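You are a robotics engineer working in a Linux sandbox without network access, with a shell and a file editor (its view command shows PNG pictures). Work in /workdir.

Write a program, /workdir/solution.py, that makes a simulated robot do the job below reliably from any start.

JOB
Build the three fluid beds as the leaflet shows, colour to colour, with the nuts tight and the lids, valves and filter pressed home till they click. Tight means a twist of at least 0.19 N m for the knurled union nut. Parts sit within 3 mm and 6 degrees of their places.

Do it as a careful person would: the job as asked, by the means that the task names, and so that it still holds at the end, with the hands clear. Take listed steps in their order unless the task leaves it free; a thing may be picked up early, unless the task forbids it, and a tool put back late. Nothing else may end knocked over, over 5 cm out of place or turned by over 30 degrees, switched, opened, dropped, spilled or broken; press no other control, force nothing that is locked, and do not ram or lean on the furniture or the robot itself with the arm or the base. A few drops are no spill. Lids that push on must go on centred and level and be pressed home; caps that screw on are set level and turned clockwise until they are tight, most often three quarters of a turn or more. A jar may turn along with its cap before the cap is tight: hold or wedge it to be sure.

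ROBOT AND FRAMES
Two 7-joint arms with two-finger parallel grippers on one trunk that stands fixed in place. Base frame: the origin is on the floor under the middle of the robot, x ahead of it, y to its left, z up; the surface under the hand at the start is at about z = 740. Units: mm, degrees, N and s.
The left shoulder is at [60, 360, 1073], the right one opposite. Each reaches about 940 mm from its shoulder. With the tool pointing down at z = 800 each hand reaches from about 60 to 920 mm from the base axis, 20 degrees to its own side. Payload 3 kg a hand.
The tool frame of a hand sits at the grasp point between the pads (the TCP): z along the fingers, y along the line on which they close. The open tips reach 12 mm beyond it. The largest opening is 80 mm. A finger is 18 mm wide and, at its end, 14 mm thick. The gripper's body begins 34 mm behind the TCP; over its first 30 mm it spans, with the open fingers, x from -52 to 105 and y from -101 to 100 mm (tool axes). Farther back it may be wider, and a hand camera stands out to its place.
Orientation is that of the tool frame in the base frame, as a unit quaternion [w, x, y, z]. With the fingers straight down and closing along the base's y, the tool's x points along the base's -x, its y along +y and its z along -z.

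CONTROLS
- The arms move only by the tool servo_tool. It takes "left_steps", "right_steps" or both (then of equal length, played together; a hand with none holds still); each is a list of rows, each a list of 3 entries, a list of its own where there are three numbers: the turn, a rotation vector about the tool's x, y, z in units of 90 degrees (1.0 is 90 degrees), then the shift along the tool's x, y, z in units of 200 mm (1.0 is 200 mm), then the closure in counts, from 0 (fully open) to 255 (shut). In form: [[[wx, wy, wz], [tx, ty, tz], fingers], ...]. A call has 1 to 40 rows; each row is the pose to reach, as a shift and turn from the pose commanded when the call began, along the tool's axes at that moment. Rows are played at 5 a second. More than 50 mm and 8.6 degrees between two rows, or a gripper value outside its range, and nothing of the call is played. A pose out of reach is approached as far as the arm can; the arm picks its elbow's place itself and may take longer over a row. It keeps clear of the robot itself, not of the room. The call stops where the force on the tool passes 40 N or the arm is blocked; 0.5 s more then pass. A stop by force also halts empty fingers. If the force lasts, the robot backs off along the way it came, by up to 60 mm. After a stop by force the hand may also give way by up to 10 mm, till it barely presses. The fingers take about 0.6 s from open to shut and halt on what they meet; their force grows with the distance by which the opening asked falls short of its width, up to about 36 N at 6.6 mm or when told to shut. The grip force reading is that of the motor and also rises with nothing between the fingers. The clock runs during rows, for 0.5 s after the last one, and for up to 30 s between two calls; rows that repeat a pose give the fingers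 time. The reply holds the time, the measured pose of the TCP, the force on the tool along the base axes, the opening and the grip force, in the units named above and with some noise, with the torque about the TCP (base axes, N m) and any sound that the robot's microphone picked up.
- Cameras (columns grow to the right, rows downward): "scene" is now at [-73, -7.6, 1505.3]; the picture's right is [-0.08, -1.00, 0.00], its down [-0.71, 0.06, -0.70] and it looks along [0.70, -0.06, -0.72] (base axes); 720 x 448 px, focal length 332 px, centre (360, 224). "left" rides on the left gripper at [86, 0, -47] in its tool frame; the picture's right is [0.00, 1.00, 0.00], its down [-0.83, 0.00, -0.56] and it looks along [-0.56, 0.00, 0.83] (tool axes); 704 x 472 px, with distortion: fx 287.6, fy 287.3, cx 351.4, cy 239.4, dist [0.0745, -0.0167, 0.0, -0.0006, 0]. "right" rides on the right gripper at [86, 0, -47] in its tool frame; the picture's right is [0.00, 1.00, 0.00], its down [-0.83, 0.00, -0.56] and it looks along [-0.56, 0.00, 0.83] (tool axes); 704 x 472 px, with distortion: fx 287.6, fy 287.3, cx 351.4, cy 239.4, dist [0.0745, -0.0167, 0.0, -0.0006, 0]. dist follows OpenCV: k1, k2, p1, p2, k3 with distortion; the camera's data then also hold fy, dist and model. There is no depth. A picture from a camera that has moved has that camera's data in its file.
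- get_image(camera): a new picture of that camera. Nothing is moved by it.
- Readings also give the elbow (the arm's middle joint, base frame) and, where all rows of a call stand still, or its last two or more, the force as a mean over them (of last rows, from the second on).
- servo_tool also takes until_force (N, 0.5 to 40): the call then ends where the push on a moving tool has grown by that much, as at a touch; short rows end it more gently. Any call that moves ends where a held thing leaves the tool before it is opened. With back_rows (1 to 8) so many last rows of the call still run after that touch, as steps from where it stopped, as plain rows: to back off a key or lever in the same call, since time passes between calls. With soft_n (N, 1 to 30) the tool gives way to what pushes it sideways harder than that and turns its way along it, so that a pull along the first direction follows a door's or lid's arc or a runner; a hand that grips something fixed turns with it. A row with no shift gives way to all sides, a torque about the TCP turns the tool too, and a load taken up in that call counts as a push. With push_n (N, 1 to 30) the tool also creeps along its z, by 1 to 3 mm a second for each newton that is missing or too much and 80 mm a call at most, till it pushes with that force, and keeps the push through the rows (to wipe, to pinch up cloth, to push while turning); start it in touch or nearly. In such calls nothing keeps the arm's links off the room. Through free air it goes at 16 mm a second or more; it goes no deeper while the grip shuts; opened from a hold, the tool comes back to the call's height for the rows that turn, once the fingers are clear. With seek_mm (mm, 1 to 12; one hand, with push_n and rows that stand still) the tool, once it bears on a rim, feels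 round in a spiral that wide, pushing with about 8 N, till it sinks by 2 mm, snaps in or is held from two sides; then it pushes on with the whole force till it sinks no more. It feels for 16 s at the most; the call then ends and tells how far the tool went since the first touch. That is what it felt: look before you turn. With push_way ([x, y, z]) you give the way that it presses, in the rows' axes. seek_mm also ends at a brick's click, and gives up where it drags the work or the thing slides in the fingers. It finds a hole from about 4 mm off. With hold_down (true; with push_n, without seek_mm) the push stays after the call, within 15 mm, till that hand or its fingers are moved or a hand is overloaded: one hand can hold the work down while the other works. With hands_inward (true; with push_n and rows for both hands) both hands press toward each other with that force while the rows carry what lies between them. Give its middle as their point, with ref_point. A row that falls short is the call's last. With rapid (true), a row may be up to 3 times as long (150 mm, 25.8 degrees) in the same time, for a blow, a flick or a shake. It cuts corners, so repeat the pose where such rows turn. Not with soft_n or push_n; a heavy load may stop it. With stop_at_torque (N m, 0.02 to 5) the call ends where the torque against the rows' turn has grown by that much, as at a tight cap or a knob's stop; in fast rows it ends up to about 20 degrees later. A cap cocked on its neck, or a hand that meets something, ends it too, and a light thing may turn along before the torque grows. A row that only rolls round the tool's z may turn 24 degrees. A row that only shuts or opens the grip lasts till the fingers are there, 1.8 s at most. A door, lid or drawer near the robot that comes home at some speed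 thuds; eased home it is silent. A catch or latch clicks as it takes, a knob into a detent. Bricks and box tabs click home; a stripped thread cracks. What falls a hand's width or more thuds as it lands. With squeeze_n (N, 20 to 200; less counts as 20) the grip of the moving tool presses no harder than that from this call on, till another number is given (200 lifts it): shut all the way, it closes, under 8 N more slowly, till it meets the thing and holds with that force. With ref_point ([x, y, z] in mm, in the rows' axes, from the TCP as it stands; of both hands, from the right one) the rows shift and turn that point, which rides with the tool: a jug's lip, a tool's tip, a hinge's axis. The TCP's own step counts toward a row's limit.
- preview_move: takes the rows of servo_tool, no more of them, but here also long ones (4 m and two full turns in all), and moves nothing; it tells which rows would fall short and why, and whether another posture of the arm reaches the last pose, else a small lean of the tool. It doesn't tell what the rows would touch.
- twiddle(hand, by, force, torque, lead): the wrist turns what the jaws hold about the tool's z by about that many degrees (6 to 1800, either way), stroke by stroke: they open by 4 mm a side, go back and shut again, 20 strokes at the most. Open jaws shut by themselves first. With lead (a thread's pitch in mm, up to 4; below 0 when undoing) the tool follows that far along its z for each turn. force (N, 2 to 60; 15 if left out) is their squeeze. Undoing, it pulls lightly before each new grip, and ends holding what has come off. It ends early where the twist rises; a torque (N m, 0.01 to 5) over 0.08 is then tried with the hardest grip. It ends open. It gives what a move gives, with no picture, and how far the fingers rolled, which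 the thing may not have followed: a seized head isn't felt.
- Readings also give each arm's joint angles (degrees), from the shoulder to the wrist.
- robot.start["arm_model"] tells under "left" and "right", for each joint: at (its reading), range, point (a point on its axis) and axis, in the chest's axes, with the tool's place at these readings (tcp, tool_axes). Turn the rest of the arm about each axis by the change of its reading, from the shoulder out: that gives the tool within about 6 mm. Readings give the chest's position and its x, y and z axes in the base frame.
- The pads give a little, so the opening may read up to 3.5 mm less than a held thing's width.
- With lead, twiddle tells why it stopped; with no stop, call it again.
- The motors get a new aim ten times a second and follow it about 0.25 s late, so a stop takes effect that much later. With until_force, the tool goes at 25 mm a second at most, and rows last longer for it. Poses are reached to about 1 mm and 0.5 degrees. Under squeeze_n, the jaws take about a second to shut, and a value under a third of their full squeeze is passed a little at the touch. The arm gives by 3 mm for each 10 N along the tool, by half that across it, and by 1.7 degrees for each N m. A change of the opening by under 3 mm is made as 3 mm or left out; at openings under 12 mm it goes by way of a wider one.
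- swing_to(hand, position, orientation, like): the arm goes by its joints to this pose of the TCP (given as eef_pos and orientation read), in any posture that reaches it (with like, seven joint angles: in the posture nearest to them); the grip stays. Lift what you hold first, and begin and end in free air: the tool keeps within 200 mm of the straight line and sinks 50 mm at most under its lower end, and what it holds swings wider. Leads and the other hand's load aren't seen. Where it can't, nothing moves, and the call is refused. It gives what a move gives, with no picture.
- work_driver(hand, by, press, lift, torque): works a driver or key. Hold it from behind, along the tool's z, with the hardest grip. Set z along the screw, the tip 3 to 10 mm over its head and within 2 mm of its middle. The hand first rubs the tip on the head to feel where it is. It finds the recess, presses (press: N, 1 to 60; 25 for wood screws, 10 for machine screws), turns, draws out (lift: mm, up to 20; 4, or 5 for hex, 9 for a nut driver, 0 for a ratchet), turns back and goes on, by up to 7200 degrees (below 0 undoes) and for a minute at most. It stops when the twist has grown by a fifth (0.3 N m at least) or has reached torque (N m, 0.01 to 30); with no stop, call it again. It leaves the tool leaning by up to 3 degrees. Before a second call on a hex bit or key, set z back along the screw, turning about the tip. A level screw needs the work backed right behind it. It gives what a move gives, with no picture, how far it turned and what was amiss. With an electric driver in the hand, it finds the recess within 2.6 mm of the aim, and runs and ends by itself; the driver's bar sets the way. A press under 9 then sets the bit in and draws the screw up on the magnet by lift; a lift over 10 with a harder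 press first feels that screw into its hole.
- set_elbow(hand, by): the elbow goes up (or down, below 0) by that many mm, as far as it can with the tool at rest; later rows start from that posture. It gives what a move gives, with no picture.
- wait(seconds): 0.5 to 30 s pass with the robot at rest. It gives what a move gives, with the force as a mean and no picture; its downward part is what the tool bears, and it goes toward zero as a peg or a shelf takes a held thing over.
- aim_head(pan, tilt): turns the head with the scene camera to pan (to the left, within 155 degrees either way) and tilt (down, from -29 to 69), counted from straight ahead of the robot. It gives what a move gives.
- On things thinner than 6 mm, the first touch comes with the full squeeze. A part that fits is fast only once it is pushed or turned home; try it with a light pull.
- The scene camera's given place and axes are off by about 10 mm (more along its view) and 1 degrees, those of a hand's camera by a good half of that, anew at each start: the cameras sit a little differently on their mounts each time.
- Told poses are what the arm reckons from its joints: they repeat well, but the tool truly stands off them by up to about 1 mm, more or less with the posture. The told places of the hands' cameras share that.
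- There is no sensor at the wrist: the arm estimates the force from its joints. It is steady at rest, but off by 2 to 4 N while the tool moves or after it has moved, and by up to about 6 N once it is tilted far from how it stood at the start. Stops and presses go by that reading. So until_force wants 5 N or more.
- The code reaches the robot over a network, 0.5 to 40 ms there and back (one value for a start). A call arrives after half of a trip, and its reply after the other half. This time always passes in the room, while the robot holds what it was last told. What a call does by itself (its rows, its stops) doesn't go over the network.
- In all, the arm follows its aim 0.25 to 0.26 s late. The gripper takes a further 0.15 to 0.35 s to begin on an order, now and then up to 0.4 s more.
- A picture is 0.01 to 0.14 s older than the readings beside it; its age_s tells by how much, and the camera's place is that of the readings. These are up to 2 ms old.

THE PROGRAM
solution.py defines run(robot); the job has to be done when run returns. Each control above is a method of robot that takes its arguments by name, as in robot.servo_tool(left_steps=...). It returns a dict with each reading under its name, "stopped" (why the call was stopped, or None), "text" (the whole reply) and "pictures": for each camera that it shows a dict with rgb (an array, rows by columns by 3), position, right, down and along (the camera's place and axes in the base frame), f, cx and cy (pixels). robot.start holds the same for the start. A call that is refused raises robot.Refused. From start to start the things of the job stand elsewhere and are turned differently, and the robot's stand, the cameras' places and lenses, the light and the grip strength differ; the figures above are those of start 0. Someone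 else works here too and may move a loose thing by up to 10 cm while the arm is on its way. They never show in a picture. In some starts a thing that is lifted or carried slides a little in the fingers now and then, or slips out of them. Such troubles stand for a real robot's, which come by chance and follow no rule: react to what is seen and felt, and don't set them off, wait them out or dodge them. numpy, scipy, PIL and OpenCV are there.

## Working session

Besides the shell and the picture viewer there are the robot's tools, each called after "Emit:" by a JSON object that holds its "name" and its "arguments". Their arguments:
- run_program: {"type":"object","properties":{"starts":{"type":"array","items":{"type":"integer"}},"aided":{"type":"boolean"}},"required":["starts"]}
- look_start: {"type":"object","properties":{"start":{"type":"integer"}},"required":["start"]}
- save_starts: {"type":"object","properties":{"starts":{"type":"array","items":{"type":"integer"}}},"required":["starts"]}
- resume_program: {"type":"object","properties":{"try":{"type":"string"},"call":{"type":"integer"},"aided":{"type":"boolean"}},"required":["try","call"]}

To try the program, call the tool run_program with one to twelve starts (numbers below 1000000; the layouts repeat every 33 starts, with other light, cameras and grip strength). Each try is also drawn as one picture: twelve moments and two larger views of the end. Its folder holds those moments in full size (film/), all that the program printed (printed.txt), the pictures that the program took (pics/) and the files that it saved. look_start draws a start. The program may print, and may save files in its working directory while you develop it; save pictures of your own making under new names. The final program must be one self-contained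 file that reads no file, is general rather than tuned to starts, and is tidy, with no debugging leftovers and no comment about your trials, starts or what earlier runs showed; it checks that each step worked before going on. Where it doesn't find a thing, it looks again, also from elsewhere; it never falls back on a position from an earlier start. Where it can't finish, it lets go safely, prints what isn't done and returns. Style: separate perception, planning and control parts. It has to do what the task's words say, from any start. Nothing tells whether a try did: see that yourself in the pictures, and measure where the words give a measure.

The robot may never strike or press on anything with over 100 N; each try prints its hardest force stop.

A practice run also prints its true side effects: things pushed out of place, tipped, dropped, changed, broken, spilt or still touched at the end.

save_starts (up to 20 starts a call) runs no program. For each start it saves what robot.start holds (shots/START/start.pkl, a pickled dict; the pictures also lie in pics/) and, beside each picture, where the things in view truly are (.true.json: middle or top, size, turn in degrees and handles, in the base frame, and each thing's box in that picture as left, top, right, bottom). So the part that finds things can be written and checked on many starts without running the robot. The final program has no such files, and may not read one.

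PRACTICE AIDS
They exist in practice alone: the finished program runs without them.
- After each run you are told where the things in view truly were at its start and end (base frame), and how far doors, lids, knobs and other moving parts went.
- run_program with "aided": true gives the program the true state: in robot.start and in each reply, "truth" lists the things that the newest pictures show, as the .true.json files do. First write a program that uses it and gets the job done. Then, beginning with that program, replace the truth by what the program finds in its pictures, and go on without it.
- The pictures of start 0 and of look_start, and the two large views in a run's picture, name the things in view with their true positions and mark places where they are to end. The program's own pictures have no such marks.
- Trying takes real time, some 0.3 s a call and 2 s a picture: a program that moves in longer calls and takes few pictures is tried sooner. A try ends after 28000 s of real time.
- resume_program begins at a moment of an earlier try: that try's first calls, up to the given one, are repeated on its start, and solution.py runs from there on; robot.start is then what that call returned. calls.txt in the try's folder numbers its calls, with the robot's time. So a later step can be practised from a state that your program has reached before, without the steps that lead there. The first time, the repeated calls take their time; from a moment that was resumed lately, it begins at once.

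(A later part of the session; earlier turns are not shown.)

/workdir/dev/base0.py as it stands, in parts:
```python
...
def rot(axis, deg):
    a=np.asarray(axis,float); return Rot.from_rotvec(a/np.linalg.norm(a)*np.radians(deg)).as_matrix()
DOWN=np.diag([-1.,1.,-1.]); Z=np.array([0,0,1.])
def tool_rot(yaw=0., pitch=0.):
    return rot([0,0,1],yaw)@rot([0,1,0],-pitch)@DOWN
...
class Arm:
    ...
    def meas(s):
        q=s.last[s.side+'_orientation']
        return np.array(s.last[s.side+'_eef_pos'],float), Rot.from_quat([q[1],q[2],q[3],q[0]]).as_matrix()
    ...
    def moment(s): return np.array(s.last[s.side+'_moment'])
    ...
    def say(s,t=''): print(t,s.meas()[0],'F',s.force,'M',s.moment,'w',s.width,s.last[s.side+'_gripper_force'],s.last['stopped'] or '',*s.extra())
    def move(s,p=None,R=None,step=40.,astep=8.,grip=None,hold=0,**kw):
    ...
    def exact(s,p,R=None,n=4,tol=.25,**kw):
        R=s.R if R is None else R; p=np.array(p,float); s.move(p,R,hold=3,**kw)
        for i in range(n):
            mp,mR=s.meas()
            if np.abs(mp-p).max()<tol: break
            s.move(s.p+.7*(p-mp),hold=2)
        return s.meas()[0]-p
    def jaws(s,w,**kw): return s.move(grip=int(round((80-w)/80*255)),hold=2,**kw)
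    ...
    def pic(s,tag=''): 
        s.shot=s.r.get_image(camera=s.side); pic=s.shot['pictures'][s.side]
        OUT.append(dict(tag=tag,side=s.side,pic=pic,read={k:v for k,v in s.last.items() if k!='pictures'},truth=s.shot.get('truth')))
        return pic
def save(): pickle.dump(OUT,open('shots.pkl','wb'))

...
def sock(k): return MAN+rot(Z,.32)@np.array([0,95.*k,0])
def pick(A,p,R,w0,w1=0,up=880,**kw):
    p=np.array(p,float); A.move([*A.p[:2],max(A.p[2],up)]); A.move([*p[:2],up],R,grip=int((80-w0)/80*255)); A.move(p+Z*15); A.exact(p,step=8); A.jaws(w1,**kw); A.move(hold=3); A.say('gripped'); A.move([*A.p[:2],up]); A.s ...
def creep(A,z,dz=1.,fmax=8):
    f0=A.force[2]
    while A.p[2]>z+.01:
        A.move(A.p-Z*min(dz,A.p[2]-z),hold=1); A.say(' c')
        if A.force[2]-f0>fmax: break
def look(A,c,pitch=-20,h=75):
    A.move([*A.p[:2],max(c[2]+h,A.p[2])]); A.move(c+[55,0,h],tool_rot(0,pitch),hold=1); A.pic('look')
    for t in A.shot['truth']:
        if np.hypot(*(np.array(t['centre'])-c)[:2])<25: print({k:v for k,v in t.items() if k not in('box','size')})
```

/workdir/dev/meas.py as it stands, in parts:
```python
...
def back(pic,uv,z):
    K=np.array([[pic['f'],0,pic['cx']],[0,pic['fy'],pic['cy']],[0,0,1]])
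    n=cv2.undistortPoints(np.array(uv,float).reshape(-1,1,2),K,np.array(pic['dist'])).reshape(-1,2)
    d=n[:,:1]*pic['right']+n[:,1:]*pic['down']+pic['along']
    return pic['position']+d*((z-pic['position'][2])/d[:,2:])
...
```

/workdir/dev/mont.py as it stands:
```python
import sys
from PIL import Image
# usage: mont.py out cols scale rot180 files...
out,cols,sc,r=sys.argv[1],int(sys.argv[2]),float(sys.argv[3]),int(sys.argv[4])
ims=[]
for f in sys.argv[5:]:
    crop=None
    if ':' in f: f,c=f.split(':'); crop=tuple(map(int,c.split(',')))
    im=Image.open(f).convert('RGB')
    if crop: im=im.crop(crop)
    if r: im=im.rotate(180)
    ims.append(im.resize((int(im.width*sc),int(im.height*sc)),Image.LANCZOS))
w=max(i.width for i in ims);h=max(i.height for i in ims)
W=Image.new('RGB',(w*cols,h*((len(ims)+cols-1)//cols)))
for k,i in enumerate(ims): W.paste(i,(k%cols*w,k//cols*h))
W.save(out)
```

Emit:
{"name": "run_program", "arguments": {"starts": [2], "aided": true}}

```text
start 2: the program ran to its end; ended at 74 s after 63 calls; force stops 0; side effects: none; picture: runs/006_start2/film.png
truly, at the start (base frame, mm): porous disc middle [842.0, 372.0, 745.0], turned -105.0 degrees; sealing ring middle [392.0, 308.0, 744.0], turned 91.0 degrees; powder tube middle [483.0, -350.0, 771.0], turned -178.0 degrees; porous disc middle [415.0, 181.0, 745.0], turned -66.0 degrees; sealing ring middle [657.0, 266.0, 744.0], turned 11.0 degrees; powder tube middle [876.0, -246.0, 771.0], turned 124.0 degrees; porous disc middle [652.0, 359.0, 745.0], turned -64.0 degrees; sealing ring middle [744.0, 315.0, 744.0], turned 41.0 degrees; powder tube middle [420.0, -10.0, 771.0], turned -147.0 degrees; knurled union nut middle [659.0, -164.0, 749.0], turned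 -5.0 degrees; dust lid middle [770.0, 149.0, 747.0], turned -72.0 degrees; needle valve middle [742.0, 269.0, 748.0], turned -99.0 degrees; knurled union nut middle [626.0, -262.0, 749.0], turned -139.0 degrees; dust lid middle [815.0, 250.0, 747.0], turned -88.0 degrees; needle valve middle [731.0, -190.0, 748.0], turned -85.0 degrees; knurled union nut middle [751.0, -263.0, 749.0], turned -172.0 degrees
truly, at the end (base frame, mm): porous disc middle [842.0, 372.0, 745.0], turned -105.0 degrees; sealing ring middle [626.0, 85.0, 785.0], turned 90.0 degrees; powder tube middle [483.0, -350.0, 771.0], turned -178.0 degrees; porous disc middle [627.0, 86.0, 776.0], turned -66.0 degrees; sealing ring middle [657.0, 266.0, 744.0], turned 11.0 degrees; powder tube middle [876.0, -246.0, 771.0], turned 124.0 degrees; sealing ring middle [744.0, 315.0, 744.0], turned 41.0 degrees; knurled union nut middle [659.0, -164.0, 749.0], turned -5.0 degrees; dust lid middle [770.0, 149.0, 747.0], turned -72.0 degrees; needle valve middle [742.0, 269.0, 748.0], turned -99.0 degrees; knurled union nut middle [626.0, -262.0, 749.0], turned -139.0 degrees; dust lid middle [815.0, 250.0, 747.0], turned -88.0 degrees; needle valve middle [731.0, -190.0, 748.0], turned -85.0 degrees; knurled union nut middle [751.0, -263.0, 749.0], turned -172.0 degrees; needle valve middle [855.0, -318.0, 748.0], turned 47.0 degrees; air filter middle [489.0, -214.0, 753.0], turned 57.0 degrees
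gripped [416.  181.4 756.9] F [ 1.2  1.  -0.6] M [0.   0.   0.09] w 43.2 19.1 
lifted [415.4 180.7 880.2] F [ 1.4  1.3 -1.6] M [-0.23  0.26 -0.09] w 43.2 18.6 
[-0.65 -0.16 -0.3 ]
 c [626.8  85.8 809.9] F [0.  1.3 0.7] M [-0.29 -0.04  0.04] w 43.2 19.0 
 c [626.8  85.6 809.2] F [0.3 0.8 0.7] M [-0.08  0.01  0.08] w 43.2 19.1 
 c [626.9  85.4 807.2] F [-0.3 -0.2  0.5] M [ 0.   -0.12  0.04] w 43.2 19.0 
 c [627.2  85.2 806.9] F [ 0.4 -0.3  2.2] M [ 0.01 -0.08  0.03] w 43.2 19.0 
 c [627.5  85.5 804.7] F [1.  0.2 0.5] M [-0.12 -0.02  0.02] w 43.2 18.9 
 c [627.2  85.4 804. ] F [0.2 0.2 2.6] M [0.   0.   0.01] w 43.2 19.0 
open [626.7  85.3 802.8] F [-0.1 -0.8  0.1] M [ 0.06 -0.01  0.06] w 52.3 0.3 
{'name': 'porous disc', 'centre': [627.0, 86.0, 776.0], 'yaw': -66.0, 'tilt': 0, 'foot_top_z': [771.0, 781.0]}
gripped [393.1 308.  756.4] F [ 0.8  1.2 -0.5] M [-0.24  0.05  0.01] w 44.4 0.7 
lifted [392.8 307.8 879.6] F [-0.6 -0.1 -1. ] M [ 0.05 -0.01 -0.02] w 44.4 0.1 
[ 0.15 -0.36  0.1 ]
 c [627.2  85.5 809.4] F [-0.3 -0.1  0.6] M [-0.01 -0.13  0.15] w 44.4 0.3 
 c [627.4  85.2 808.1] F [-0.2  0.1  0.3] M [-0.04 -0.01  0.14] w 44.4 0.3 
 c [627.   85.3 805.9] F [-1.4  0.1  0.2] M [-0.03 -0.15  0.17] w 44.2 0.1 
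 c [627.3  85.2 805.1] F [ 0.2  0.3 -0.1] M [-0.08  0.01  0.11] w 44.2 0.2 
 c [627.2  85.3 804.2] F [-0.2 -0.6  1.5] M [0.11 0.04 0.1 ] w 44.2 0.6 
 c [627.2  85.3 804.2] F [-0.2 -0.4  2.6] M [0.1  0.06 0.1 ] w 44.2 0.5 
open [627.3  85.9 803.7] F [0.  2.4 3.1] M [-0.13  0.01  0.03] w 51.8 0.0 
{'name': 'sealing ring', 'centre': [626.0, 85.0, 785.0], 'yaw': 90.0, 'tilt': 0, 'foot_top_z': [781.0, 789.0]}
{'name': 'porous disc', 'centre': [627.0, 86.0, 776.0], 'yaw': -66.0, 'tilt': 0, 'foot_top_z': [771.0, 781.0]}
```

```bash
cd /workdir
cat dev/base0.py > solution.py; cat >> solution.py <<'E'
def run(robot):
    L=Arm(robot,'left'); A=Arm(robot,'right')
    L.move([500,380,1000],DOWN)
    c=sock(0)
    pick(A,[483.5,-349.6,792],DOWN,70,up=900,squeeze_n=200)
    A.move([*c[:2],900]); print(A.exact([*c[:2],849],step=15)); A.pic('over'); creep(A,838,2,5)
    A.jaws(60); A.say('open'); look(A,c,h=130)
    pick(A,[626,-262,764],tool_rot(0),80,up=900)
    A.move([*c[:2],900]); print(A.exact([*c[:2],879],step=15)); A.pic('over'); creep(A,820,6,5)
    A.pic('low'); A.jaws(70); A.say('open'); look(A,c,h=130)
    A.move([560,86,900],tool_rot(0,20)); A.move([560,86,815]); A.pic()
    save()
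E
```

```text
(no output)
```

Emit:
{"name": "resume_program", "arguments": {"try": "006_start2", "call": 63, "aided": true}}

```text
start 2: the program ran to its end; ended at 147 s after 66 calls; force stops 0; side effects: none; picture: runs/007_start2/film.png
truly, at the start (base frame, mm): porous disc middle [842.0, 372.0, 745.0], turned -105.0 degrees; sealing ring middle [392.0, 308.0, 744.0], turned 91.0 degrees; powder tube middle [483.0, -350.0, 771.0], turned -178.0 degrees; porous disc middle [415.0, 181.0, 745.0], turned -66.0 degrees; sealing ring middle [657.0, 266.0, 744.0], turned 11.0 degrees; powder tube middle [876.0, -246.0, 771.0], turned 124.0 degrees; porous disc middle [652.0, 359.0, 745.0], turned -64.0 degrees; sealing ring middle [744.0, 315.0, 744.0], turned 41.0 degrees; powder tube middle [420.0, -10.0, 771.0], turned -147.0 degrees; knurled union nut middle [659.0, -164.0, 749.0], turned -5.0 degrees; dust lid middle [770.0, 149.0, 747.0], turned -72.0 degrees; needle valve middle [742.0, 269.0, 748.0], turned -99.0 degrees; knurled union nut middle [626.0, -262.0, 749.0], turned -139.0 degrees; dust lid middle [815.0, 250.0, 747.0], turned -88.0 degrees; needle valve middle [731.0, -190.0, 748.0], turned -85.0 degrees; knurled union nut middle [751.0, -263.0, 749.0], turned -172.0 degrees
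truly, at the end (base frame, mm): porous disc middle [842.0, 372.0, 745.0], turned -105.0 degrees; sealing ring middle [627.0, 85.0, 785.0], turned 90.0 degrees; powder tube middle [627.0, 85.0, 820.0], turned -178.0 degrees; porous disc middle [627.0, 86.0, 776.0], turned -66.0 degrees; sealing ring middle [657.0, 266.0, 744.0], turned 11.0 degrees; powder tube middle [876.0, -246.0, 771.0], turned 124.0 degrees; sealing ring middle [744.0, 315.0, 744.0], turned 41.0 degrees; knurled union nut middle [659.0, -164.0, 749.0], turned -5.0 degrees; dust lid middle [770.0, 149.0, 747.0], turned -72.0 degrees; needle valve middle [742.0, 269.0, 748.0], turned -99.0 degrees; knurled union nut middle [627.0, 85.0, 801.0], turned -139.0 degrees; dust lid middle [815.0, 250.0, 747.0], turned -88.0 degrees; needle valve middle [731.0, -190.0, 748.0], turned -85.0 degrees; knurled union nut middle [751.0, -263.0, 749.0], turned -172.0 degrees; needle valve middle [855.0, -318.0, 748.0], turned 47.0 degrees; valve holder middle [760.0, -3.0, 749.0], turned -90.0 degrees
 0.08 -0.13  0.02] w 39.8 40.2 
 c [627.3  85.6 841.2] F [-3.  -1.7  4. ] M [ 0.09 -0.13 -0.02] w 39.8 40.1 
 c [627.4  85.6 841.2] F [-3.9 -2.3  7.5] M [ 0.08 -0.12  0.  ] w 39.8 39.9 
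open [627.3  85.6 841.2] F [-2.8 -1.5  3.2] M [ 0.08 -0.14 -0.03] w 60.0 0.0 
SHORT [669.1  85.8 897.3] F [-0.9 -0.7  3. ] M [-0.04 -0.05  0.02] w 60.0 0.0  right hand out of reach, approached as far as the arm can: row 3 (row 3: the arm is stretched; short by 13.0 mm and 5.0 degrees)
{'name': 'sealing ring', 'centre': [627.0, 85.0, 785.0], 'yaw': 90.0, 'tilt': 0, 'foot_top_z': [781.0, 789.0]}
{'name': 'powder tube', 'centre': [627.0, 85.0, 820.0], 'yaw': -178.0, 'tilt': 0, 'foot_top_z': [789.0, 851.0]}
{'name': 'porous disc', 'centre': [627.0, 86.0, 776.0], 'yaw': -66.0, 'tilt': 0, 'foot_top_z': [771.0, 781.0]}
gripped [ 626.6 -262.2  763.8] F [-3.2 -0.1  1.7] M [-0.02 -0.17 -0.02] w 58.1 39.6 
lifted [ 625.5 -262.4  900.5] F [-1.9  0.9 -0.8] M [-0.19 -0.13  0.  ] w 58.1 39.3 
[0.65 0.14 0.1 ]
 c [627.4  86.1 873.3] F [-2.7  0.   1.2] M [-0.15 -0.21  0.  ] w 58.1 39.7 
 c [627.7  86.1 867.3] F [-1.  -0.7  0.2] M [-0.04  0.    0.02] w 58.1 39.5 
 c [627.6  86.  861.5] F [-2.2  0.5  2.6] M [-0.1  -0.16  0.04] w 58.1 39.6 
 c [627.7  86.1 855.1] F [-2.3  0.2  2.7] M [-0.06 -0.13 -0.03] w 58.1 40.0 
 c [627.6  85.8 849.4] F [-2.1  0.7  1.4] M [-0.17 -0.08 -0.06] w 58.1 39.3 
 c [627.7  86.1 843.3] F [-0.4  0.4  2.2] M [-0.15  0.09  0.04] w 58.1 39.7 
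 c [627.8  85.9 837. ] F [-2.6  0.6  0.8] M [-0.12 -0.19  0.02] w 58.1 39.6 
 c [627.8  86.1 831.3] F [-0.9 -1.2  0.5] M [-0.01  0.01 -0.08] w 58.1 39.8 
 c [627.9  86.  825.7] F [-1.7  1.   0.3] M [-0.23  0.02  0.03] w 58.1 39.6 
 c [627.7  85.8 820.1] F [-0.5 -1.2  1.6] M [ 0.03  0.05 -0.04] w 58.1 39.8 
open [627.7  85.8 820.2] F [-0.5 -1.2  1.8] M [ 0.02  0.05 -0.05] w 70.1 0.1 
SHORT [670.9  85.9 899.1] F [-2.2 -1.9  0.6] M [ 0.12 -0.15 -0.08] w 70.1 0.0  right hand out of reach, approached as far as the arm can: row 3 (row 3: the arm is stretched; short by 11.0 mm and 4.0 degrees)
{'name': 'sealing ring', 'centre': [627.0, 85.0, 785.0], 'yaw': 90.0, 'tilt': 0, 'foot_top_z': [781.0, 789.0]}
{'name': 'powder tube', 'centre': [627.0, 85.0, 820.0], 'yaw': -178.0, 'tilt': 0, 'foot_top_z': [789.0, 851.0]}
{'name': 'porous disc', 'centre': [627.0, 86.0, 776.0], 'yaw': -66.0, 'tilt': 0, 'foot_top_z': [771.0, 781.0]}
{'name': 'knurled union nut', 'centre': [627.0, 85.0, 801.0], 'yaw': -139.0, 'tilt': 0, 'foot_top_z': [791.0, 810.0]}
```

```bash
cd /workdir
tail -12 runs/007_start2/calls.txt | tr '\n' ';'; cat dev/base0.py > solution.py; cat >> solution.py <<'E'
def tr(A,c,names):
    A.pic()
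    for t in A.shot['truth']:
        if np.hypot(*(np.array(t['centre'])-c)[:2])<25 and t['name'].split()[-1] in names: print('   ',t['name'][-4:],t['centre'],t['yaw'],t['tilt'],t['foot_top_z'])
def run(robot):
    A=Arm(robot,'right'); c=sock(0)
    A.move([560,86,900]); A.move([*c[:2],900],tool_rot(90)); A.exact([*c[:2],819]); A.jaws(0); A.say('grip')
    for k in range(1,9):
        A.move(None,tool_rot(90-30*k),astep=6,stop_at_torque=.5); A.say(k*30); tr(A,c,['nut'])
        if A.last['stopped']: break
    else:
        A.jaws(70); A.move(None,tool_rot(-30),astep=20); A.exact([*c[:2],817.5],tool_rot(90),astep=20); A.say('re'); A.jaws(0); A.say('grip')
        for k in range(1,9):
            A.move(None,tool_rot(90-30*k),astep=6,stop_at_torque=.5); A.say(k*30); tr(A,c,['nut'])
            if A.last['stopped']: break
    A.jaws(70); tr(A,c,['nut','tube'])
    save()
E
```

```text
118 137.7 s servo_tool;119 138.6 s servo_tool;120 139.5 s servo_tool;121 140.4 s servo_tool;122 140.5 s get_image;123 141.8 s servo_tool;124 142.8 s servo_tool;125 144.1 s servo_tool;126 144.1 s get_image;127 146.0 s servo_tool;128 147.3 s servo_tool;129 147.3 s get_image;
```

Emit:
{"name": "resume_program", "arguments": {"try": "007_start2", "call": 129, "aided": true}}

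```text
start 2: the program ran to its end; ended at 204 s after 50 calls; force stops 3, the hardest at 40 N; side effects: none; picture: runs/008_start2/film.png
truly, at the start (base frame, mm): porous disc middle [842.0, 372.0, 745.0], turned -105.0 degrees; sealing ring middle [392.0, 308.0, 744.0], turned 91.0 degrees; powder tube middle [483.0, -350.0, 771.0], turned -178.0 degrees; porous disc middle [415.0, 181.0, 745.0], turned -66.0 degrees; sealing ring middle [657.0, 266.0, 744.0], turned 11.0 degrees; powder tube middle [876.0, -246.0, 771.0], turned 124.0 degrees; porous disc middle [652.0, 359.0, 745.0], turned -64.0 degrees; sealing ring middle [744.0, 315.0, 744.0], turned 41.0 degrees; powder tube middle [420.0, -10.0, 771.0], turned -147.0 degrees; knurled union nut middle [659.0, -164.0, 749.0], turned -5.0 degrees; dust lid middle [770.0, 149.0, 747.0], turned -72.0 degrees; needle valve middle [742.0, 269.0, 748.0], turned -99.0 degrees; knurled union nut middle [626.0, -262.0, 749.0], turned -139.0 degrees; dust lid middle [815.0, 250.0, 747.0], turned -88.0 degrees; needle valve middle [731.0, -190.0, 748.0], turned -85.0 degrees; knurled union nut middle [751.0, -263.0, 749.0], turned -172.0 degrees
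truly, at the end (base frame, mm): porous disc middle [842.0, 372.0, 745.0], turned -105.0 degrees; sealing ring middle [627.0, 85.0, 785.0], turned 67.0 degrees; powder tube middle [628.0, 85.0, 820.0], turned 159.0 degrees; porous disc middle [627.0, 85.0, 776.0], turned -89.0 degrees; sealing ring middle [657.0, 266.0, 744.0], turned 11.0 degrees; sealing ring middle [744.0, 315.0, 744.0], turned 41.0 degrees; powder tube middle [420.0, -10.0, 771.0], turned -147.0 degrees; knurled union nut middle [659.0, -164.0, 749.0], turned -5.0 degrees; dust lid middle [770.0, 149.0, 747.0], turned -72.0 degrees; needle valve middle [742.0, 269.0, 748.0], turned -99.0 degrees; knurled union nut middle [627.0, 85.0, 799.0], turned 18.0 degrees; dust lid middle [815.0, 250.0, 747.0], turned -88.0 degrees; knurled union nut middle [751.0, -263.0, 749.0], turned -172.0 degrees; valve holder middle [760.0, -3.0, 749.0], turned -90.0 degrees
 [626.7  85.7 817.5] F [-0.8 -0.8 -0.7] M [ 0.02 -0.01 -0.13] w 69.6 0.1  stops so far: 3, the hardest at 40 N
grip [627.1  85.5 817.5] F [-1.4 -1.  -0.2] M [-0.02 -0.05 -0.13] w 57.6 39.7  stops so far: 3, the hardest at 40 N
30 [626.9  85.3 818.9] F [-5.7 -3.4  5.2] M [-0.2  -0.12 -0.11] w 57.6 40.2  stops so far: 3, the hardest at 40 N
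     nut [627.0, 85.0, 801.0] -170.0 0 [791.0, 810.0]
60 [626.8  85.4 818.7] F [-1.3 -1.4  3.4] M [ 0.05 -0.01 -0.02] w 57.6 40.0  stops so far: 3, the hardest at 40 N
     nut [627.0, 85.0, 800.0] 160.0 0 [791.0, 810.0]
90 [626.8  85.5 818.4] F [-2.8 -1.1  2.1] M [ 0.14 -0.11  0.  ] w 57.6 40.1  stops so far: 3, the hardest at 40 N
     nut [627.0, 85.0, 800.0] 129.0 0 [791.0, 810.0]
120 [626.7  85.7 818.1] F [-2.  -1.1  3.3] M [ 0.01  0.02 -0.05] w 57.6 39.9  stops so far: 3, the hardest at 40 N
     nut [627.0, 85.0, 800.0] 100.0 0 [790.0, 809.0]
150 [626.7  85.8 817.9] F [ 0.  -1.2  4.8] M [ 0.04  0.02 -0.16] w 57.6 40.3  stops so far: 3, the hardest at 40 N
     nut [627.0, 85.0, 800.0] 70.0 0 [790.0, 809.0]
180 [626.9  85.8 817.6] F [-2.5 -1.   2. ] M [ 0.14 -0.25 -0.01] w 57.6 40.3  stops so far: 3, the hardest at 40 N
     nut [627.0, 85.0, 799.0] 40.0 0 [790.0, 809.0]
SHORT [626.8  85.5 817.5] F [-1.4 -0.2  0. ] M [-0.16 -0.34  0.05] w 57.6 40.1  right hand out of reach, approached as far as the arm can: row 5 (row 5: joint 7 at its end (1 is at the shoulder); short by 0.0 mm and 3.0 degrees) stops so far: 3, the hardest at 40 N
210 [626.8  85.5 817.5] F [-1.4 -0.2  0. ] M [-0.16 -0.34  0.05] w 57.6 40.1  right hand out of reach, approached as far as the arm can: row 5 (row 5: joint 7 at its end (1 is at the shoulder); short by 0.0 mm and 3.0 degrees) stops so far: 3, the hardest at 40 N
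     nut [627.0, 85.0, 799.0] 17.0 0 [790.0, 809.0]
SHORT [626.8  85.5 817.5] F [-1.2 -0.5 -0.1] M [-0.15 -0.34  0.06] w 57.6 40.0  right hand out of reach, approached as far as the arm can: row 1 (row 1: joint 7 at its end (1 is at the shoulder); short by 0.0 mm and 5.0 degrees) stops so far: 3, the hardest at 40 N
240 [626.8  85.5 817.5] F [-1.2 -0.5 -0.1] M [-0.15 -0.34  0.06] w 57.6 40.0  right hand out of reach, approached as far as the arm can: row 1 (row 1: joint 7 at its end (1 is at the shoulder); short by 0.0 mm and 5.0 degrees) stops so far: 3, the hardest at 40 N
     nut [627.0, 85.0, 799.0] 17.0 0 [790.0, 809.0]
    tube [628.0, 85.0, 820.0] 159.0 0 [789.0, 851.0]
     nut [627.0, 85.0, 799.0] 18.0 0 [790.0, 809.0]
```

```bash
cd /workdir; head -14 runs/008_start2/printed.txt | cut -c1-260; sed -n '130,138p' runs/008_start2/calls.txt; python3 -c "
import pickle
S=pickle.load(open('runs/007_start2/shots.pkl','rb'))
for s in S[-3:]: print(s['read']['right_joint angles'],s['read']['right_eef_pos'])
S=pickle.load(open('runs/008_start2/shots.pkl','rb'))
for s in S[::3]: print(s['read']['right_joint angles'],s['read']['right_eef_pos'])
"; ls runs/008_start2/film
```

```text
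grip [627.3  85.3 818.5] F [-0.5 -1.4  0.5] M [ 0.02  0.05 -0.09] w 57.6 40.1 
30 [627.4  85.3 818.3] F [-2.3  0.5  2.2] M [-0.07 -0.19 -0.08] w 57.6 39.5 
     nut [627.0, 85.0, 801.0] -169.0 0 [791.0, 810.0]
60 [627.5  85.2 818. ] F [-2.6  2.6 -0.9] M [-0.17 -0.25  0.  ] w 57.6 40.1 
     nut [627.0, 85.0, 800.0] 161.0 0 [791.0, 810.0]
90 [627.3  85.4 817.6] F [-1.4 -1.3 -1.8] M [ 0.13 -0.2  -0.08] w 57.6 40.3 
     nut [627.0, 85.0, 800.0] 131.0 0 [791.0, 810.0]
120 [627.3  85.3 817.4] F [-1.6  0.  -1. ] M [-0.08 -0.1   0.  ] w 57.6 40.1 
     nut [627.0, 85.0, 800.0] 100.0 0 [790.0, 809.0]
150 [627.2  85.3 817.1] F [-2.  -0.2 -1.1] M [-0.02 -0.02 -0.05] w 57.6 40.3 
     nut [627.0, 85.0, 800.0] 70.0 0 [790.0, 809.0]
180 [627.   85.3 817.1] F [-2.4 -1.  -2.8] M [ 0.   -0.08  0.14] w 57.6 39.5 
     nut [627.0, 85.0, 799.0] 40.0 0 [790.0, 809.0]
SHORT [626.9  85.  817.7] F [ -1.7 -10.9 -10.2] M [ 0.25  0.44 -0.02] w 57.6 39.3  right hand out of reach, approached as far as the arm can: row 5 (row 5: joint 7 at its end (1 is at the shoulder); short by 0.0 mm and 8.0 degrees)
130 148.6 s servo_tool
131 151.5 s servo_tool
132 153.2 s servo_tool
133 154.4 s servo_tool
134 155.5 s servo_tool
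135 156.6 s servo_tool
136 157.8 s servo_tool
137 159.8 s servo_tool
138 162.3 s servo_tool
[19.2, 52.0, 24.6, 82.0, -25.0, 51.3, 51.3] [627.7, 85.8, 820.1]
[24.9, 69.6, 26.3, 34.1, -15.0, 91.6, 38.7] [670.9, 85.9, 899.1]
[28.8, 39.2, 14.0, 106.3, -49.5, 28.3, 81.5] [559.5, 86.1, 814.6]
[13.2, 54.9, 33.0, 81.6, -33.9, 53.5, -4.7] [627.4, 85.3, 818.3]
[23.1, 50.9, 19.3, 82.5, -19.7, 50.0, 78.5] [627.3, 85.3, 817.4]
[84.6, 91.6, -85.6, 77.6, 90.8, 86.0, 118.5] [626.9, 85.0, 817.7]
[82.1, 78.1, -70.4, 78.4, 73.9, 73.9, -22.4] [626.8, 85.4, 818.7]
[83.2, 80.9, -73.6, 78.4, 77.5, 75.8, 67.4] [626.7, 85.8, 817.9]
[84.7, 88.5, -82.0, 78.1, 86.9, 82.4, 118.9] [626.8, 85.5, 817.5]
00_74s.png
01_85s.png
02_92s.png
03_103s.png
04_117s.png
05_125s.png
06_140s.png
07_147s.png
08_165s.png
09_183s.png
10_193s.png
11_204s.png
```

```bash
cd /workdir; sed -n 15,19p runs/008_start2/printed.txt | cut -c1-400
python3 dev/mont.py /tmp/m.png 1 5 1 runs/003_start0/pics/012_left.png:230,195,410,300
cat dev/base0.py > solution.py; cat >> solution.py <<'E'
def tr(A,c,names):
    A.pic()
    for t in A.shot['truth']:
        if np.hypot(*(np.array(t['centre'])-c)[:2])<25 and t['name'].split()[-1] in names: print('   ',t['name'][-4:],t['centre'],t['yaw'],t['tilt'],t['foot_top_z'])
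def run(robot):
    A=Arm(robot,'right'); c=sock(0)
    A.move([560,86,900]); A.move([*c[:2],900],tool_rot(135)); A.exact([*c[:2],818.2]); 
    for k in range(1,9):
        A.jaws(0); A.move(None,tool_rot(15),astep=6,stop_at_torque=.5); A.say(k*120); st=A.last['stopped']; A.jaws(70); tr(A,c,['nut'])
        if st: break
        A.move(A.p+2*Z,tool_rot(135),astep=16); A.exact([*c[:2],818.2])
    A.move([*c[:2],900]); A.move([560,86,900],tool_rot(0,20)); A.move([560,86,815]); A.pic()
    save()
E
```

```text
210 [626.9  85.  817.7] F [ -1.7 -10.9 -10.2] M [ 0.25  0.44 -0.02] w 57.6 39.3  right hand out of reach, approached as far as the arm can: row 5 (row 5: joint 7 at its end (1 is at the shoulder); short by 0.0 mm and 8.0 degrees)
     nut [627.0, 85.0, 799.0] 18.0 0 [790.0, 809.0]
SHORT [626.9  85.  817.7] F [ -2.1 -10.7 -10. ] M [ 0.24  0.41 -0.04] w 57.6 39.1  right hand out of reach, approached as far as the arm can: row 1 (row 1: joint 7 at its end (1 is at the shoulder); short by 0.0 mm and 5.0 degrees)
240 [626.9  85.  817.7] F [ -2.1 -10.7 -10. ] M [ 0.24  0.41 -0.04] w 57.6 39.1  right hand out of reach, approached as far as the arm can: row 1 (row 1: joint 7 at its end (1 is at the shoulder); short by 0.0 mm and 5.0 degrees)
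     nut [627.0, 85.0, 799.0] 18.0 0 [790.0, 809.0]
```

Emit:
{"name": "resume_program", "arguments": {"try": "007_start2", "call": 129, "aided": true}}

```text
start 2: the program ran to its end; ended at 220 s after 45 calls; force stops 1, the hardest at 40 N; side effects: none; picture: runs/009_start2/film.png
truly, at the start (base frame, mm): porous disc middle [842.0, 372.0, 745.0], turned -105.0 degrees; sealing ring middle [392.0, 308.0, 744.0], turned 91.0 degrees; powder tube middle [483.0, -350.0, 771.0], turned -178.0 degrees; porous disc middle [415.0, 181.0, 745.0], turned -66.0 degrees; sealing ring middle [657.0, 266.0, 744.0], turned 11.0 degrees; powder tube middle [876.0, -246.0, 771.0], turned 124.0 degrees; porous disc middle [652.0, 359.0, 745.0], turned -64.0 degrees; sealing ring middle [744.0, 315.0, 744.0], turned 41.0 degrees; powder tube middle [420.0, -10.0, 771.0], turned -147.0 degrees; knurled union nut middle [659.0, -164.0, 749.0], turned -5.0 degrees; dust lid middle [770.0, 149.0, 747.0], turned -72.0 degrees; needle valve middle [742.0, 269.0, 748.0], turned -99.0 degrees; knurled union nut middle [626.0, -262.0, 749.0], turned -139.0 degrees; dust lid middle [815.0, 250.0, 747.0], turned -88.0 degrees; needle valve middle [731.0, -190.0, 748.0], turned -85.0 degrees; knurled union nut middle [751.0, -263.0, 749.0], turned -172.0 degrees
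truly, at the end (base frame, mm): porous disc middle [842.0, 372.0, 745.0], turned -105.0 degrees; powder tube middle [627.0, 85.0, 820.0], turned 156.0 degrees; sealing ring middle [657.0, 266.0, 744.0], turned 11.0 degrees; powder tube middle [876.0, -246.0, 771.0], turned 124.0 degrees; porous disc middle [652.0, 359.0, 745.0], turned -64.0 degrees; sealing ring middle [744.0, 315.0, 744.0], turned 41.0 degrees; knurled union nut middle [659.0, -164.0, 749.0], turned -5.0 degrees; dust lid middle [770.0, 149.0, 747.0], turned -72.0 degrees; needle valve middle [742.0, 269.0, 748.0], turned -99.0 degrees; knurled union nut middle [627.0, 85.0, 797.0], turned 144.0 degrees; dust lid middle [815.0, 250.0, 747.0], turned -88.0 degrees; needle valve middle [731.0, -190.0, 748.0], turned -85.0 degrees; dust lid middle [606.0, 442.0, 747.0], turned -139.0 degrees; needle valve middle [855.0, -318.0, 748.0], turned 47.0 degrees; valve holder middle [760.0, -3.0, 749.0], turned -90.0 degrees; fluid bed leaflet middle [964.0, 65.0, 873.0], turned -90.0 degrees
120 [628.   85.5 817.5] F [ 3.1 -1.3  0.6] M [-0.04  0.09 -0.03] w 57.6 40.1 
     nut [627.0, 85.0, 800.0] 100.0 0 [790.0, 809.0]
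240 [627.2  85.4 817.2] F [-3.9 -0.9  1.1] M [-0.13  0.03  0.04] w 57.1 40.2 
     nut [627.0, 85.0, 799.0] -20.0 0 [789.0, 808.0]
360 [627.1  85.4 817. ] F [-1.9  0.2  1.5] M [-0.02 -0.14 -0.06] w 57.6 39.8 
     nut [627.0, 85.0, 798.0] -139.0 0 [788.0, 807.0]
480 [627.4  85.8 817.1] F [-3.4 -0.7  2.1] M [-0.05 -0.13  0.01] w 57.6 39.3 stopped in row 15 (right hand): the force on the tool passed its limit at 40 N (the readings are from after the stop); the commanded pose is now the measured one stops so far: 1, the hardest at 40 N stopped in row 15 (right hand): the force on the tool passed its limit at 40 N (the readings are from after the stop); the commanded pose is now the measured one
     nut [627.0, 85.0, 797.0] 144.0 0 [788.0, 807.0]
```

View /tmp/m.png

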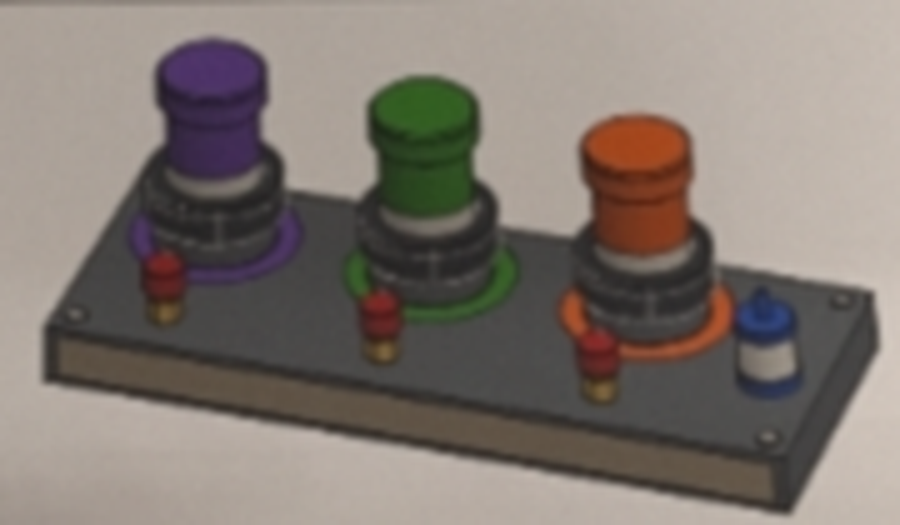

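```bash
cd /workdir
cat > dev/kin0.py <<'E'
import numpy as np, pickle
from scipy.spatial.transform import Rotation as Rot
class Kin:
    def __init__(s,start,side):
        m=start['arm_model'][side]; o=np.array(start['chest position'])
        s.at=np.array(m['at']); s.lo,s.hi=np.array(m['range']).T; s.pt=np.array(m['point'])+o; s.ax=np.array(m['axis']); s.ax/=np.linalg.norm(s.ax,axis=1)[:,None]
        s.tcp=np.array(m['tcp'])+o; s.R=np.array(m['tool_axes']).T
    def fk(s,q):
        Rs=Rot.from_rotvec(s.ax*np.radians(q-s.at)[:,None]).as_matrix(); R=np.eye(3); t=np.zeros(3); P=np.zeros((7,3)); A=np.zeros((7,3))
        for i in range(7):
            P[i]=R@s.pt[i]+t; A[i]=R@s.ax[i]; R=R@Rs[i]; t=P[i]-R@s.pt[i]
        return R@s.tcp+t,R@s.R,P,A
    def ik(s,p,R,q,fix=None,n=40):
        q=np.array(q,float)
        for i in range(n):
            a,b,P,A=s.fk(q); e=np.r_[p-a,200*Rot.from_matrix(R@b.T).as_rotvec()]
            if np.linalg.norm(e)<.3: return q
            J=np.vstack([np.cross(A,a-P).T,200*A.T])
            if fix is not None: J[:,fix]=0
            d=np.degrees(J.T@np.linalg.solve(J@J.T+100*np.eye(6),e)); q+=d*min(1,20/np.abs(d).max())
        return None
E
cat > /tmp/a.py <<'E'
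import sys; sys.path.insert(0,'/workdir/dev')
from kin0 import *; from base0 import *; from meas import back
for i in range(20):
    s=pickle.load(open(f'shots/{i}/start.pkl','rb')); p=s['pictures']['scene']; p['fy']=p['f']; p['dist']=np.zeros(5)
    im=cv2.GaussianBlur(p['rgb'],(0,0),.7).astype(float); g=(im[...,1]>1.15*im[...,0])&(im[...,1]>1.3*im[...,2])
    v,u=np.nonzero(g); P=back(p,np.c_[u,v],768); P=P[(P[:,0]>500)&(P[:,0]<800)&(abs(P[:,1])<250)]
    X,Y=np.meshgrid(np.arange(520,780,3),np.arange(-200,200,3)); d=np.hypot(X[...,None]-P[:,0],Y[...,None]-P[:,1]); sc=((d>25)&(d<37)).sum(2)-3*(d<20).sum(2); k=sc.argmax()
    print(i,(int(X.flat[k]),int(Y.flat[k])),np.round(s['left_eef_pos']).astype(int),np.round(s['right_eef_pos']).astype(int),end=' | ' if i%2==0 else '\n')
s=pickle.load(open('shots/2/start.pkl','rb')); K=Kin(s,'left')
print(K.fk(np.array([43.1, 32.3, -5.2, 116.2, -32.5, 18.2, 68.9]))[0])
for x,y in[(600,100),(600,-100),(700,100),(700,-100),(640,0)]:
  for ph in(40,50):
    o=[]
    for q3 in(40,20,0,-20,-40,-60,-80):
        q=np.array([20,35,q3,100,0,45,30.])
        for f in np.linspace(0,1,6):
            q=K.ik(np.array([x,y,803]),tool_rot(0,ph*f),q,2) if q is not None else None
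        if q is not None: o.append((int(np.minimum(q-K.lo,K.hi-q).min()),np.round(q).astype(int).tolist(),int(K.fk(q)[2][3,2])))
    print(x,y,ph,[a[0] for a in o],o[2][1:],o[4][1:])
E
python3 /tmp/a.py
```

```text
0 (661, -5) [ 613  191 1078] [ 503 -270 1026] | 1 (631, -2) [ 581  311 1010] [ 612 -126 1021]
2 (652, 67) [ 488  344 1026] [ 424 -569 1048] | 3 (640, -29) [ 471  250 1075] [ 644 -170  998]
4 (607, 100) [ 520  265 1031] [ 476 -242 1054] | 5 (643, -14) [ 490  196 1015] [ 537 -251 1099]
6 (649, 52) [ 479  386 1036] [ 570 -118 1017] | 7 (613, -29) [ 494  255 1096] [ 600 -218 1084]
8 (622, 1) [ 589  172 1097] [ 508 -272 1030] | 9 (688, 40) [ 518  264 1054] [ 560 -181 1025]
10 (619, -5) [ 507  235 1046] [ 491 -159 1104] | 11 (655, 16) [ 530  256 1074] [ 546 -138 1086]
12 (625, 109) [ 566  381 1092] [ 611 -188 1059] | 13 (628, -20) [ 540  191 1066] [ 512 -197 1091]
14 (655, -11) [ 512  314 1106] [ 606 -251 1059] | 15 (646, 4) [ 506  306 1056] [ 594 -236 1029]
16 (607, 1) [ 597  268 1088] [ 512 -146 1006] | 17 (646, -14) [ 469  231 1064] [ 632 -244 1050]
18 (619, 97) [ 462  289 1027] [ 563 -196 1052] | 19 (610, 40) [ 497  180 1065] [ 648 -183 1099]
[561.   -39.37 830.03]
600 100 40 [-3, -10, -18, -28, 23, 27] ([24, 32, 0, 118, -118, 17, 137], 1296) ([76, 52, -40, 109, 141, -2, -86], 1220)
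600 100 50 [-16, -25, -34, -53, 22] ([27, 31, 0, 121, -132, 28, 153], 1299) ([100, 76, -60, 116, 140, 12, -58], 1107)
600 -100 40 [6, 4, 5, 11, 37, 20, -5] ([41, 44, 0, 99, -80, 25, 113], 1241) ([78, 54, -40, 106, -22, 5, 79], 1208)
600 -100 50 [-4, -8, -11, -11, -7, 15, -13] ([43, 44, 0, 99, -98, 32, 130], 1240) ([76, 53, -40, 100, -72, 10, 127], 1210)
700 100 40 [13, 7, 2, -2, 35, 22, -8] ([19, 43, 0, 101, -102, 12, 117], 1249) ([68, 60, -40, 100, 97, 3, -42], 1174)
700 100 50 [-2, -12, -22, -36, -48, 18, -18] ([21, 42, 0, 102, -126, 20, 142], 1252) ([57, 55, -40, 92, 213, 0, -169], 1203)
700 -100 40 [21, 21, 24, 35, 32, 16, -2] ([36, 55, 0, 81, -67, 24, 94], 1184) ([70, 66, -40, 86, 15, 10, 45], 1142)
700 -100 50 [8, 5, 3, 6, 20, 12, -7] ([37, 55, 0, 81, -89, 27, 115], 1184) ([66, 64, -40, 85, -43, 6, 98], 1154)
640 0 40 [6, 2, 0, 1, 31, 21, -9] ([31, 41, 0, 104, -94, 19, 118], 1257) ([79, 59, -40, 107, 62, -1, 0], 1180)
640 0 50 [-5, -12, -18, -24, 15, -18] ([33, 41, 0, 105, -113, 27, 138], 1258) ([97, 84, -60, 102, 106, 10, -18], 1067)
```

```bash
cd /workdir; cat >> dev/kin0.py <<'E'
    def best(s,p,R,q,n=150):
        q=np.array(q,float); mid=(s.lo+s.hi)/2; half=(s.hi-s.lo)/2
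        for i in range(n):
            a,b,P,A=s.fk(q); e=np.r_[p-a,200*Rot.from_matrix(R@b.T).as_rotvec()]
            J=np.vstack([np.cross(A,a-P).T,200*A.T]); Ji=J.T@np.linalg.inv(J@J.T+100*np.eye(6))
            g=30*(np.exp(-(q-s.lo)/20)-np.exp(-(s.hi-q)/20)); g[2]-=q[2]*.02; g[4]-=q[4]*.02
            nv=np.linalg.svd(J)[2][-1]
            d=np.degrees(Ji@e)+nv*np.clip(nv@g,-4,4)*(i<n-5); q+=d*min(1,15/np.abs(d).max())
        return q
E
cat dev/base0.py dev/kin0.py > solution.py; cat >> solution.py <<'E'
def tr(A,c,names):
    A.pic()
    for t in A.shot['truth']:
        if np.hypot(*(np.array(t['centre'])-c)[:2])<25 and t['name'].split()[-1] in names: print('   ',t['name'][-4:],t['centre'],t['yaw'],t['tilt'],t['foot_top_z'])
def run(robot):
    B=Arm(robot,'right'); B.move([560,86,950]); B.move([450,-400,1000],DOWN); A=Arm(robot,'left'); c=sock(0)
    K=Kin(pickle.load(open('/workdir/shots/2/start.pkl','rb')),'left')
    def pose(psi,z,u0=3,ph=50):
        R=tool_rot(psi,ph); return np.r_[c[:2],z]+rot(Z,psi)@[-u0,0,0]-R@[-9,0,12],R
    z=801; p,R=pose(0,z); q=K.best(p,R,[40,40,-20,100,0,20,30]); print(q)
    p1=p+[-40,0,90]; q=K.best(p1,R,q); print(q); x=Rot.from_matrix(R).as_quat()
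    A.last=robot.swing_to(hand='left',position=p1.tolist(),orientation=[x[3],*x[:3]],like=q.tolist()); A.p,A.R=A.meas(); A.say('swung'); print(A.last['left_joint angles'])
    A.move(p+[-40,0,30],grip=30); A.exact(p,step=10); A.say('in'); print(A.last['left_joint angles']); tr(A,c,['nut'])
    for k in range(1,80):
        A.move(*pose(5.5,z),astep=4); A.jaws(0); m0=A.moment[2]; z-=11/120
        A.move(*pose(-5.5,z),astep=3,stop_at_torque=.5); st=A.last['stopped']; print(round(A.moment[2]-m0,2),end=' ')
        if k%10==1 or st: A.say(k*11)
        A.jaws(66)
        if k%10==1 or st: tr(A,c,['nut'])
        if st: break
    print(A.last['left_joint angles'])
    save()
E
```

```text
(no output)
```

Emit:
{"name": "resume_program", "arguments": {"try": "009_start2", "call": 174, "aided": true}}

```text
start 2: the program ran to its end; ended at 576 s after 253 calls; force stops 1, the hardest at 40 N; side effects: none; picture: runs/010_start2/film.png
truly, at the start (base frame, mm): porous disc middle [842.0, 372.0, 745.0], turned -105.0 degrees; sealing ring middle [392.0, 308.0, 744.0], turned 91.0 degrees; powder tube middle [483.0, -350.0, 771.0], turned -178.0 degrees; porous disc middle [415.0, 181.0, 745.0], turned -66.0 degrees; sealing ring middle [657.0, 266.0, 744.0], turned 11.0 degrees; powder tube middle [876.0, -246.0, 771.0], turned 124.0 degrees; porous disc middle [652.0, 359.0, 745.0], turned -64.0 degrees; sealing ring middle [744.0, 315.0, 744.0], turned 41.0 degrees; powder tube middle [420.0, -10.0, 771.0], turned -147.0 degrees; knurled union nut middle [659.0, -164.0, 749.0], turned -5.0 degrees; dust lid middle [770.0, 149.0, 747.0], turned -72.0 degrees; needle valve middle [742.0, 269.0, 748.0], turned -99.0 degrees; knurled union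 nut middle [626.0, -262.0, 749.0], turned -139.0 degrees; dust lid middle [815.0, 250.0, 747.0], turned -88.0 degrees; needle valve middle [731.0, -190.0, 748.0], turned -85.0 degrees; knurled union nut middle [751.0, -263.0, 749.0], turned -172.0 degrees
truly, at the end (base frame, mm): powder tube middle [627.0, 85.0, 820.0], turned 156.0 degrees; powder tube middle [876.0, -246.0, 771.0], turned 124.0 degrees; knurled union nut middle [659.0, -164.0, 749.0], turned -5.0 degrees; dust lid middle [770.0, 149.0, 747.0], turned -72.0 degrees; knurled union nut middle [627.0, 85.0, 792.0], turned -139.0 degrees; needle valve middle [731.0, -190.0, 748.0], turned -85.0 degrees; knurled union nut middle [751.0, -263.0, 749.0], turned -172.0 degrees; needle valve middle [855.0, -318.0, 748.0], turned 47.0 degrees; air filter middle [489.0, -214.0, 753.0], turned 57.0 degrees; valve holder middle [760.0, -3.0, 749.0], turned -90.0 degrees; thick washer middle [550.0, -430.0, 744.0], turned -90.0 degrees; cavity insert middle [570.0, -505.0, 749.0], turned -87.0 degrees; thick washer middle [610.0, -430.0, 744.0], turned -90.0 degrees; cavity insert middle [570.0, -580.0, 749.0], turned -94.0 degrees; wing nut middle [680.0, -430.0, 750.0], turned -70.0 degrees; fluid bed leaflet middle [964.0, 65.0, 873.0], turned -90.0 degrees
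[ 75.75  55.15 -41.24 129.66  17.09 -28.32  41.11]
[ 89.42  40.18 -50.59 141.13  23.91 -23.43  30.67]
swung [569.7  86.  892.4] F [-1.   1.7 -0.7] M [-0.35 -0.17 -0.31] w 52.3 0.0  stops so far: 1, the hardest at 40 N
[89.3, 39.9, -50.0, 140.8, 26.0, -23.0, 28.6]
in [608.8  85.7 801.5] F [-1.7 -0.6  0.2] M [-0.28 -0.25  0.1 ] w 70.1 0.1  stops so far: 1, the hardest at 40 N
[73.7, 53.8, -38.1, 129.1, 22.4, -28.5, 34.8]
     nut [627.0, 85.0, 797.0] 144.0 0 [788.0, 807.0]
0.11 11 [608.5  86.6 800.9] F [-0.8  1.  -2.4] M [-0.1  -0.44  0.05] w 56.2 39.7  stops so far: 1, the hardest at 40 N
     nut [627.0, 85.0, 797.0] 134.0 0 [788.0, 807.0]
0.18 0.09 -0.03 -0.1 -0.04 -0.07 0.29 0.07 0.16 0.01 121 [609.1  86.7 800.1] F [ 0.2  3.2 -1.3] M [-0.31 -0.36 -0.11] w 56.6 39.4  stops so far: 1, the hardest at 40 N
     nut [627.0, 85.0, 796.0] 22.0 0 [787.0, 806.0]
0.11 0.05 -0.01 0.11 0.13 0.0 0.17 0.21 0.09 0.04 231 [608.8  86.6 797.9] F [0.  2.3 0.4] M [-0.15 -0.21  0.03] w 56.4 39.1  stops so far: 1, the hardest at 40 N
     nut [627.0, 85.0, 795.0] -90.0 0 [786.0, 805.0]
0.04 0.14 0.21 0.2 0.13 0.07 0.08 -0.11 0.17 0.22 341 [608.8  86.6 796.3] F [-2.8  2.7  0.2] M [-0.04 -0.38  0.16] w 56.4 39.5  stops so far: 1, the hardest at 40 N
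     nut [627.0, 85.0, 794.0] 158.0 0 [785.0, 804.0]
0.02 0.11 0.02 0.19 0.17 0.22 0.1 -0.15 0.0 -0.02 451 [608.5  86.4 794.8] F [-1.6  1.8 -0.9] M [-0.19 -0.36 -0.06] w 56.2 38.8  stops so far: 1, the hardest at 40 N
     nut [627.0, 85.0, 793.0] 46.0 0 [784.0, 803.0]
-0.04 0.13 0.08 0.13 0.0 -0.05 0.35 0.01 0.33 0.1 561 [609.   86.5 793.6] F [ 0.7  3.9 -0.6] M [-0.22 -0.2   0.03] w 56.4 39.0  stops so far: 1, the hardest at 40 N
     nut [627.0, 85.0, 793.0] -66.0 0 [783.0, 802.0]
0.16 -0.17 0.23 -0.01 0.32 0.55 0.46 -0.1 649 [608.5  83.2 792.1] F [-2.2  2.2 -2.1] M [-0.36 -0.44 -0.01] w 56.9 39.7 stopped in row 2 (left hand): the torque grew by the amount asked; the commanded pose is now the measured one stops so far: 1, the hardest at 40 N stopped in row 2 (left hand): the torque grew by the amount asked; the commanded pose is now the measured one
     nut [627.0, 85.0, 792.0] -139.0 0 [782.0, 801.0]
[84.0, 61.8, -48.9, 128.6, 12.6, -21.3, 57.3]
```

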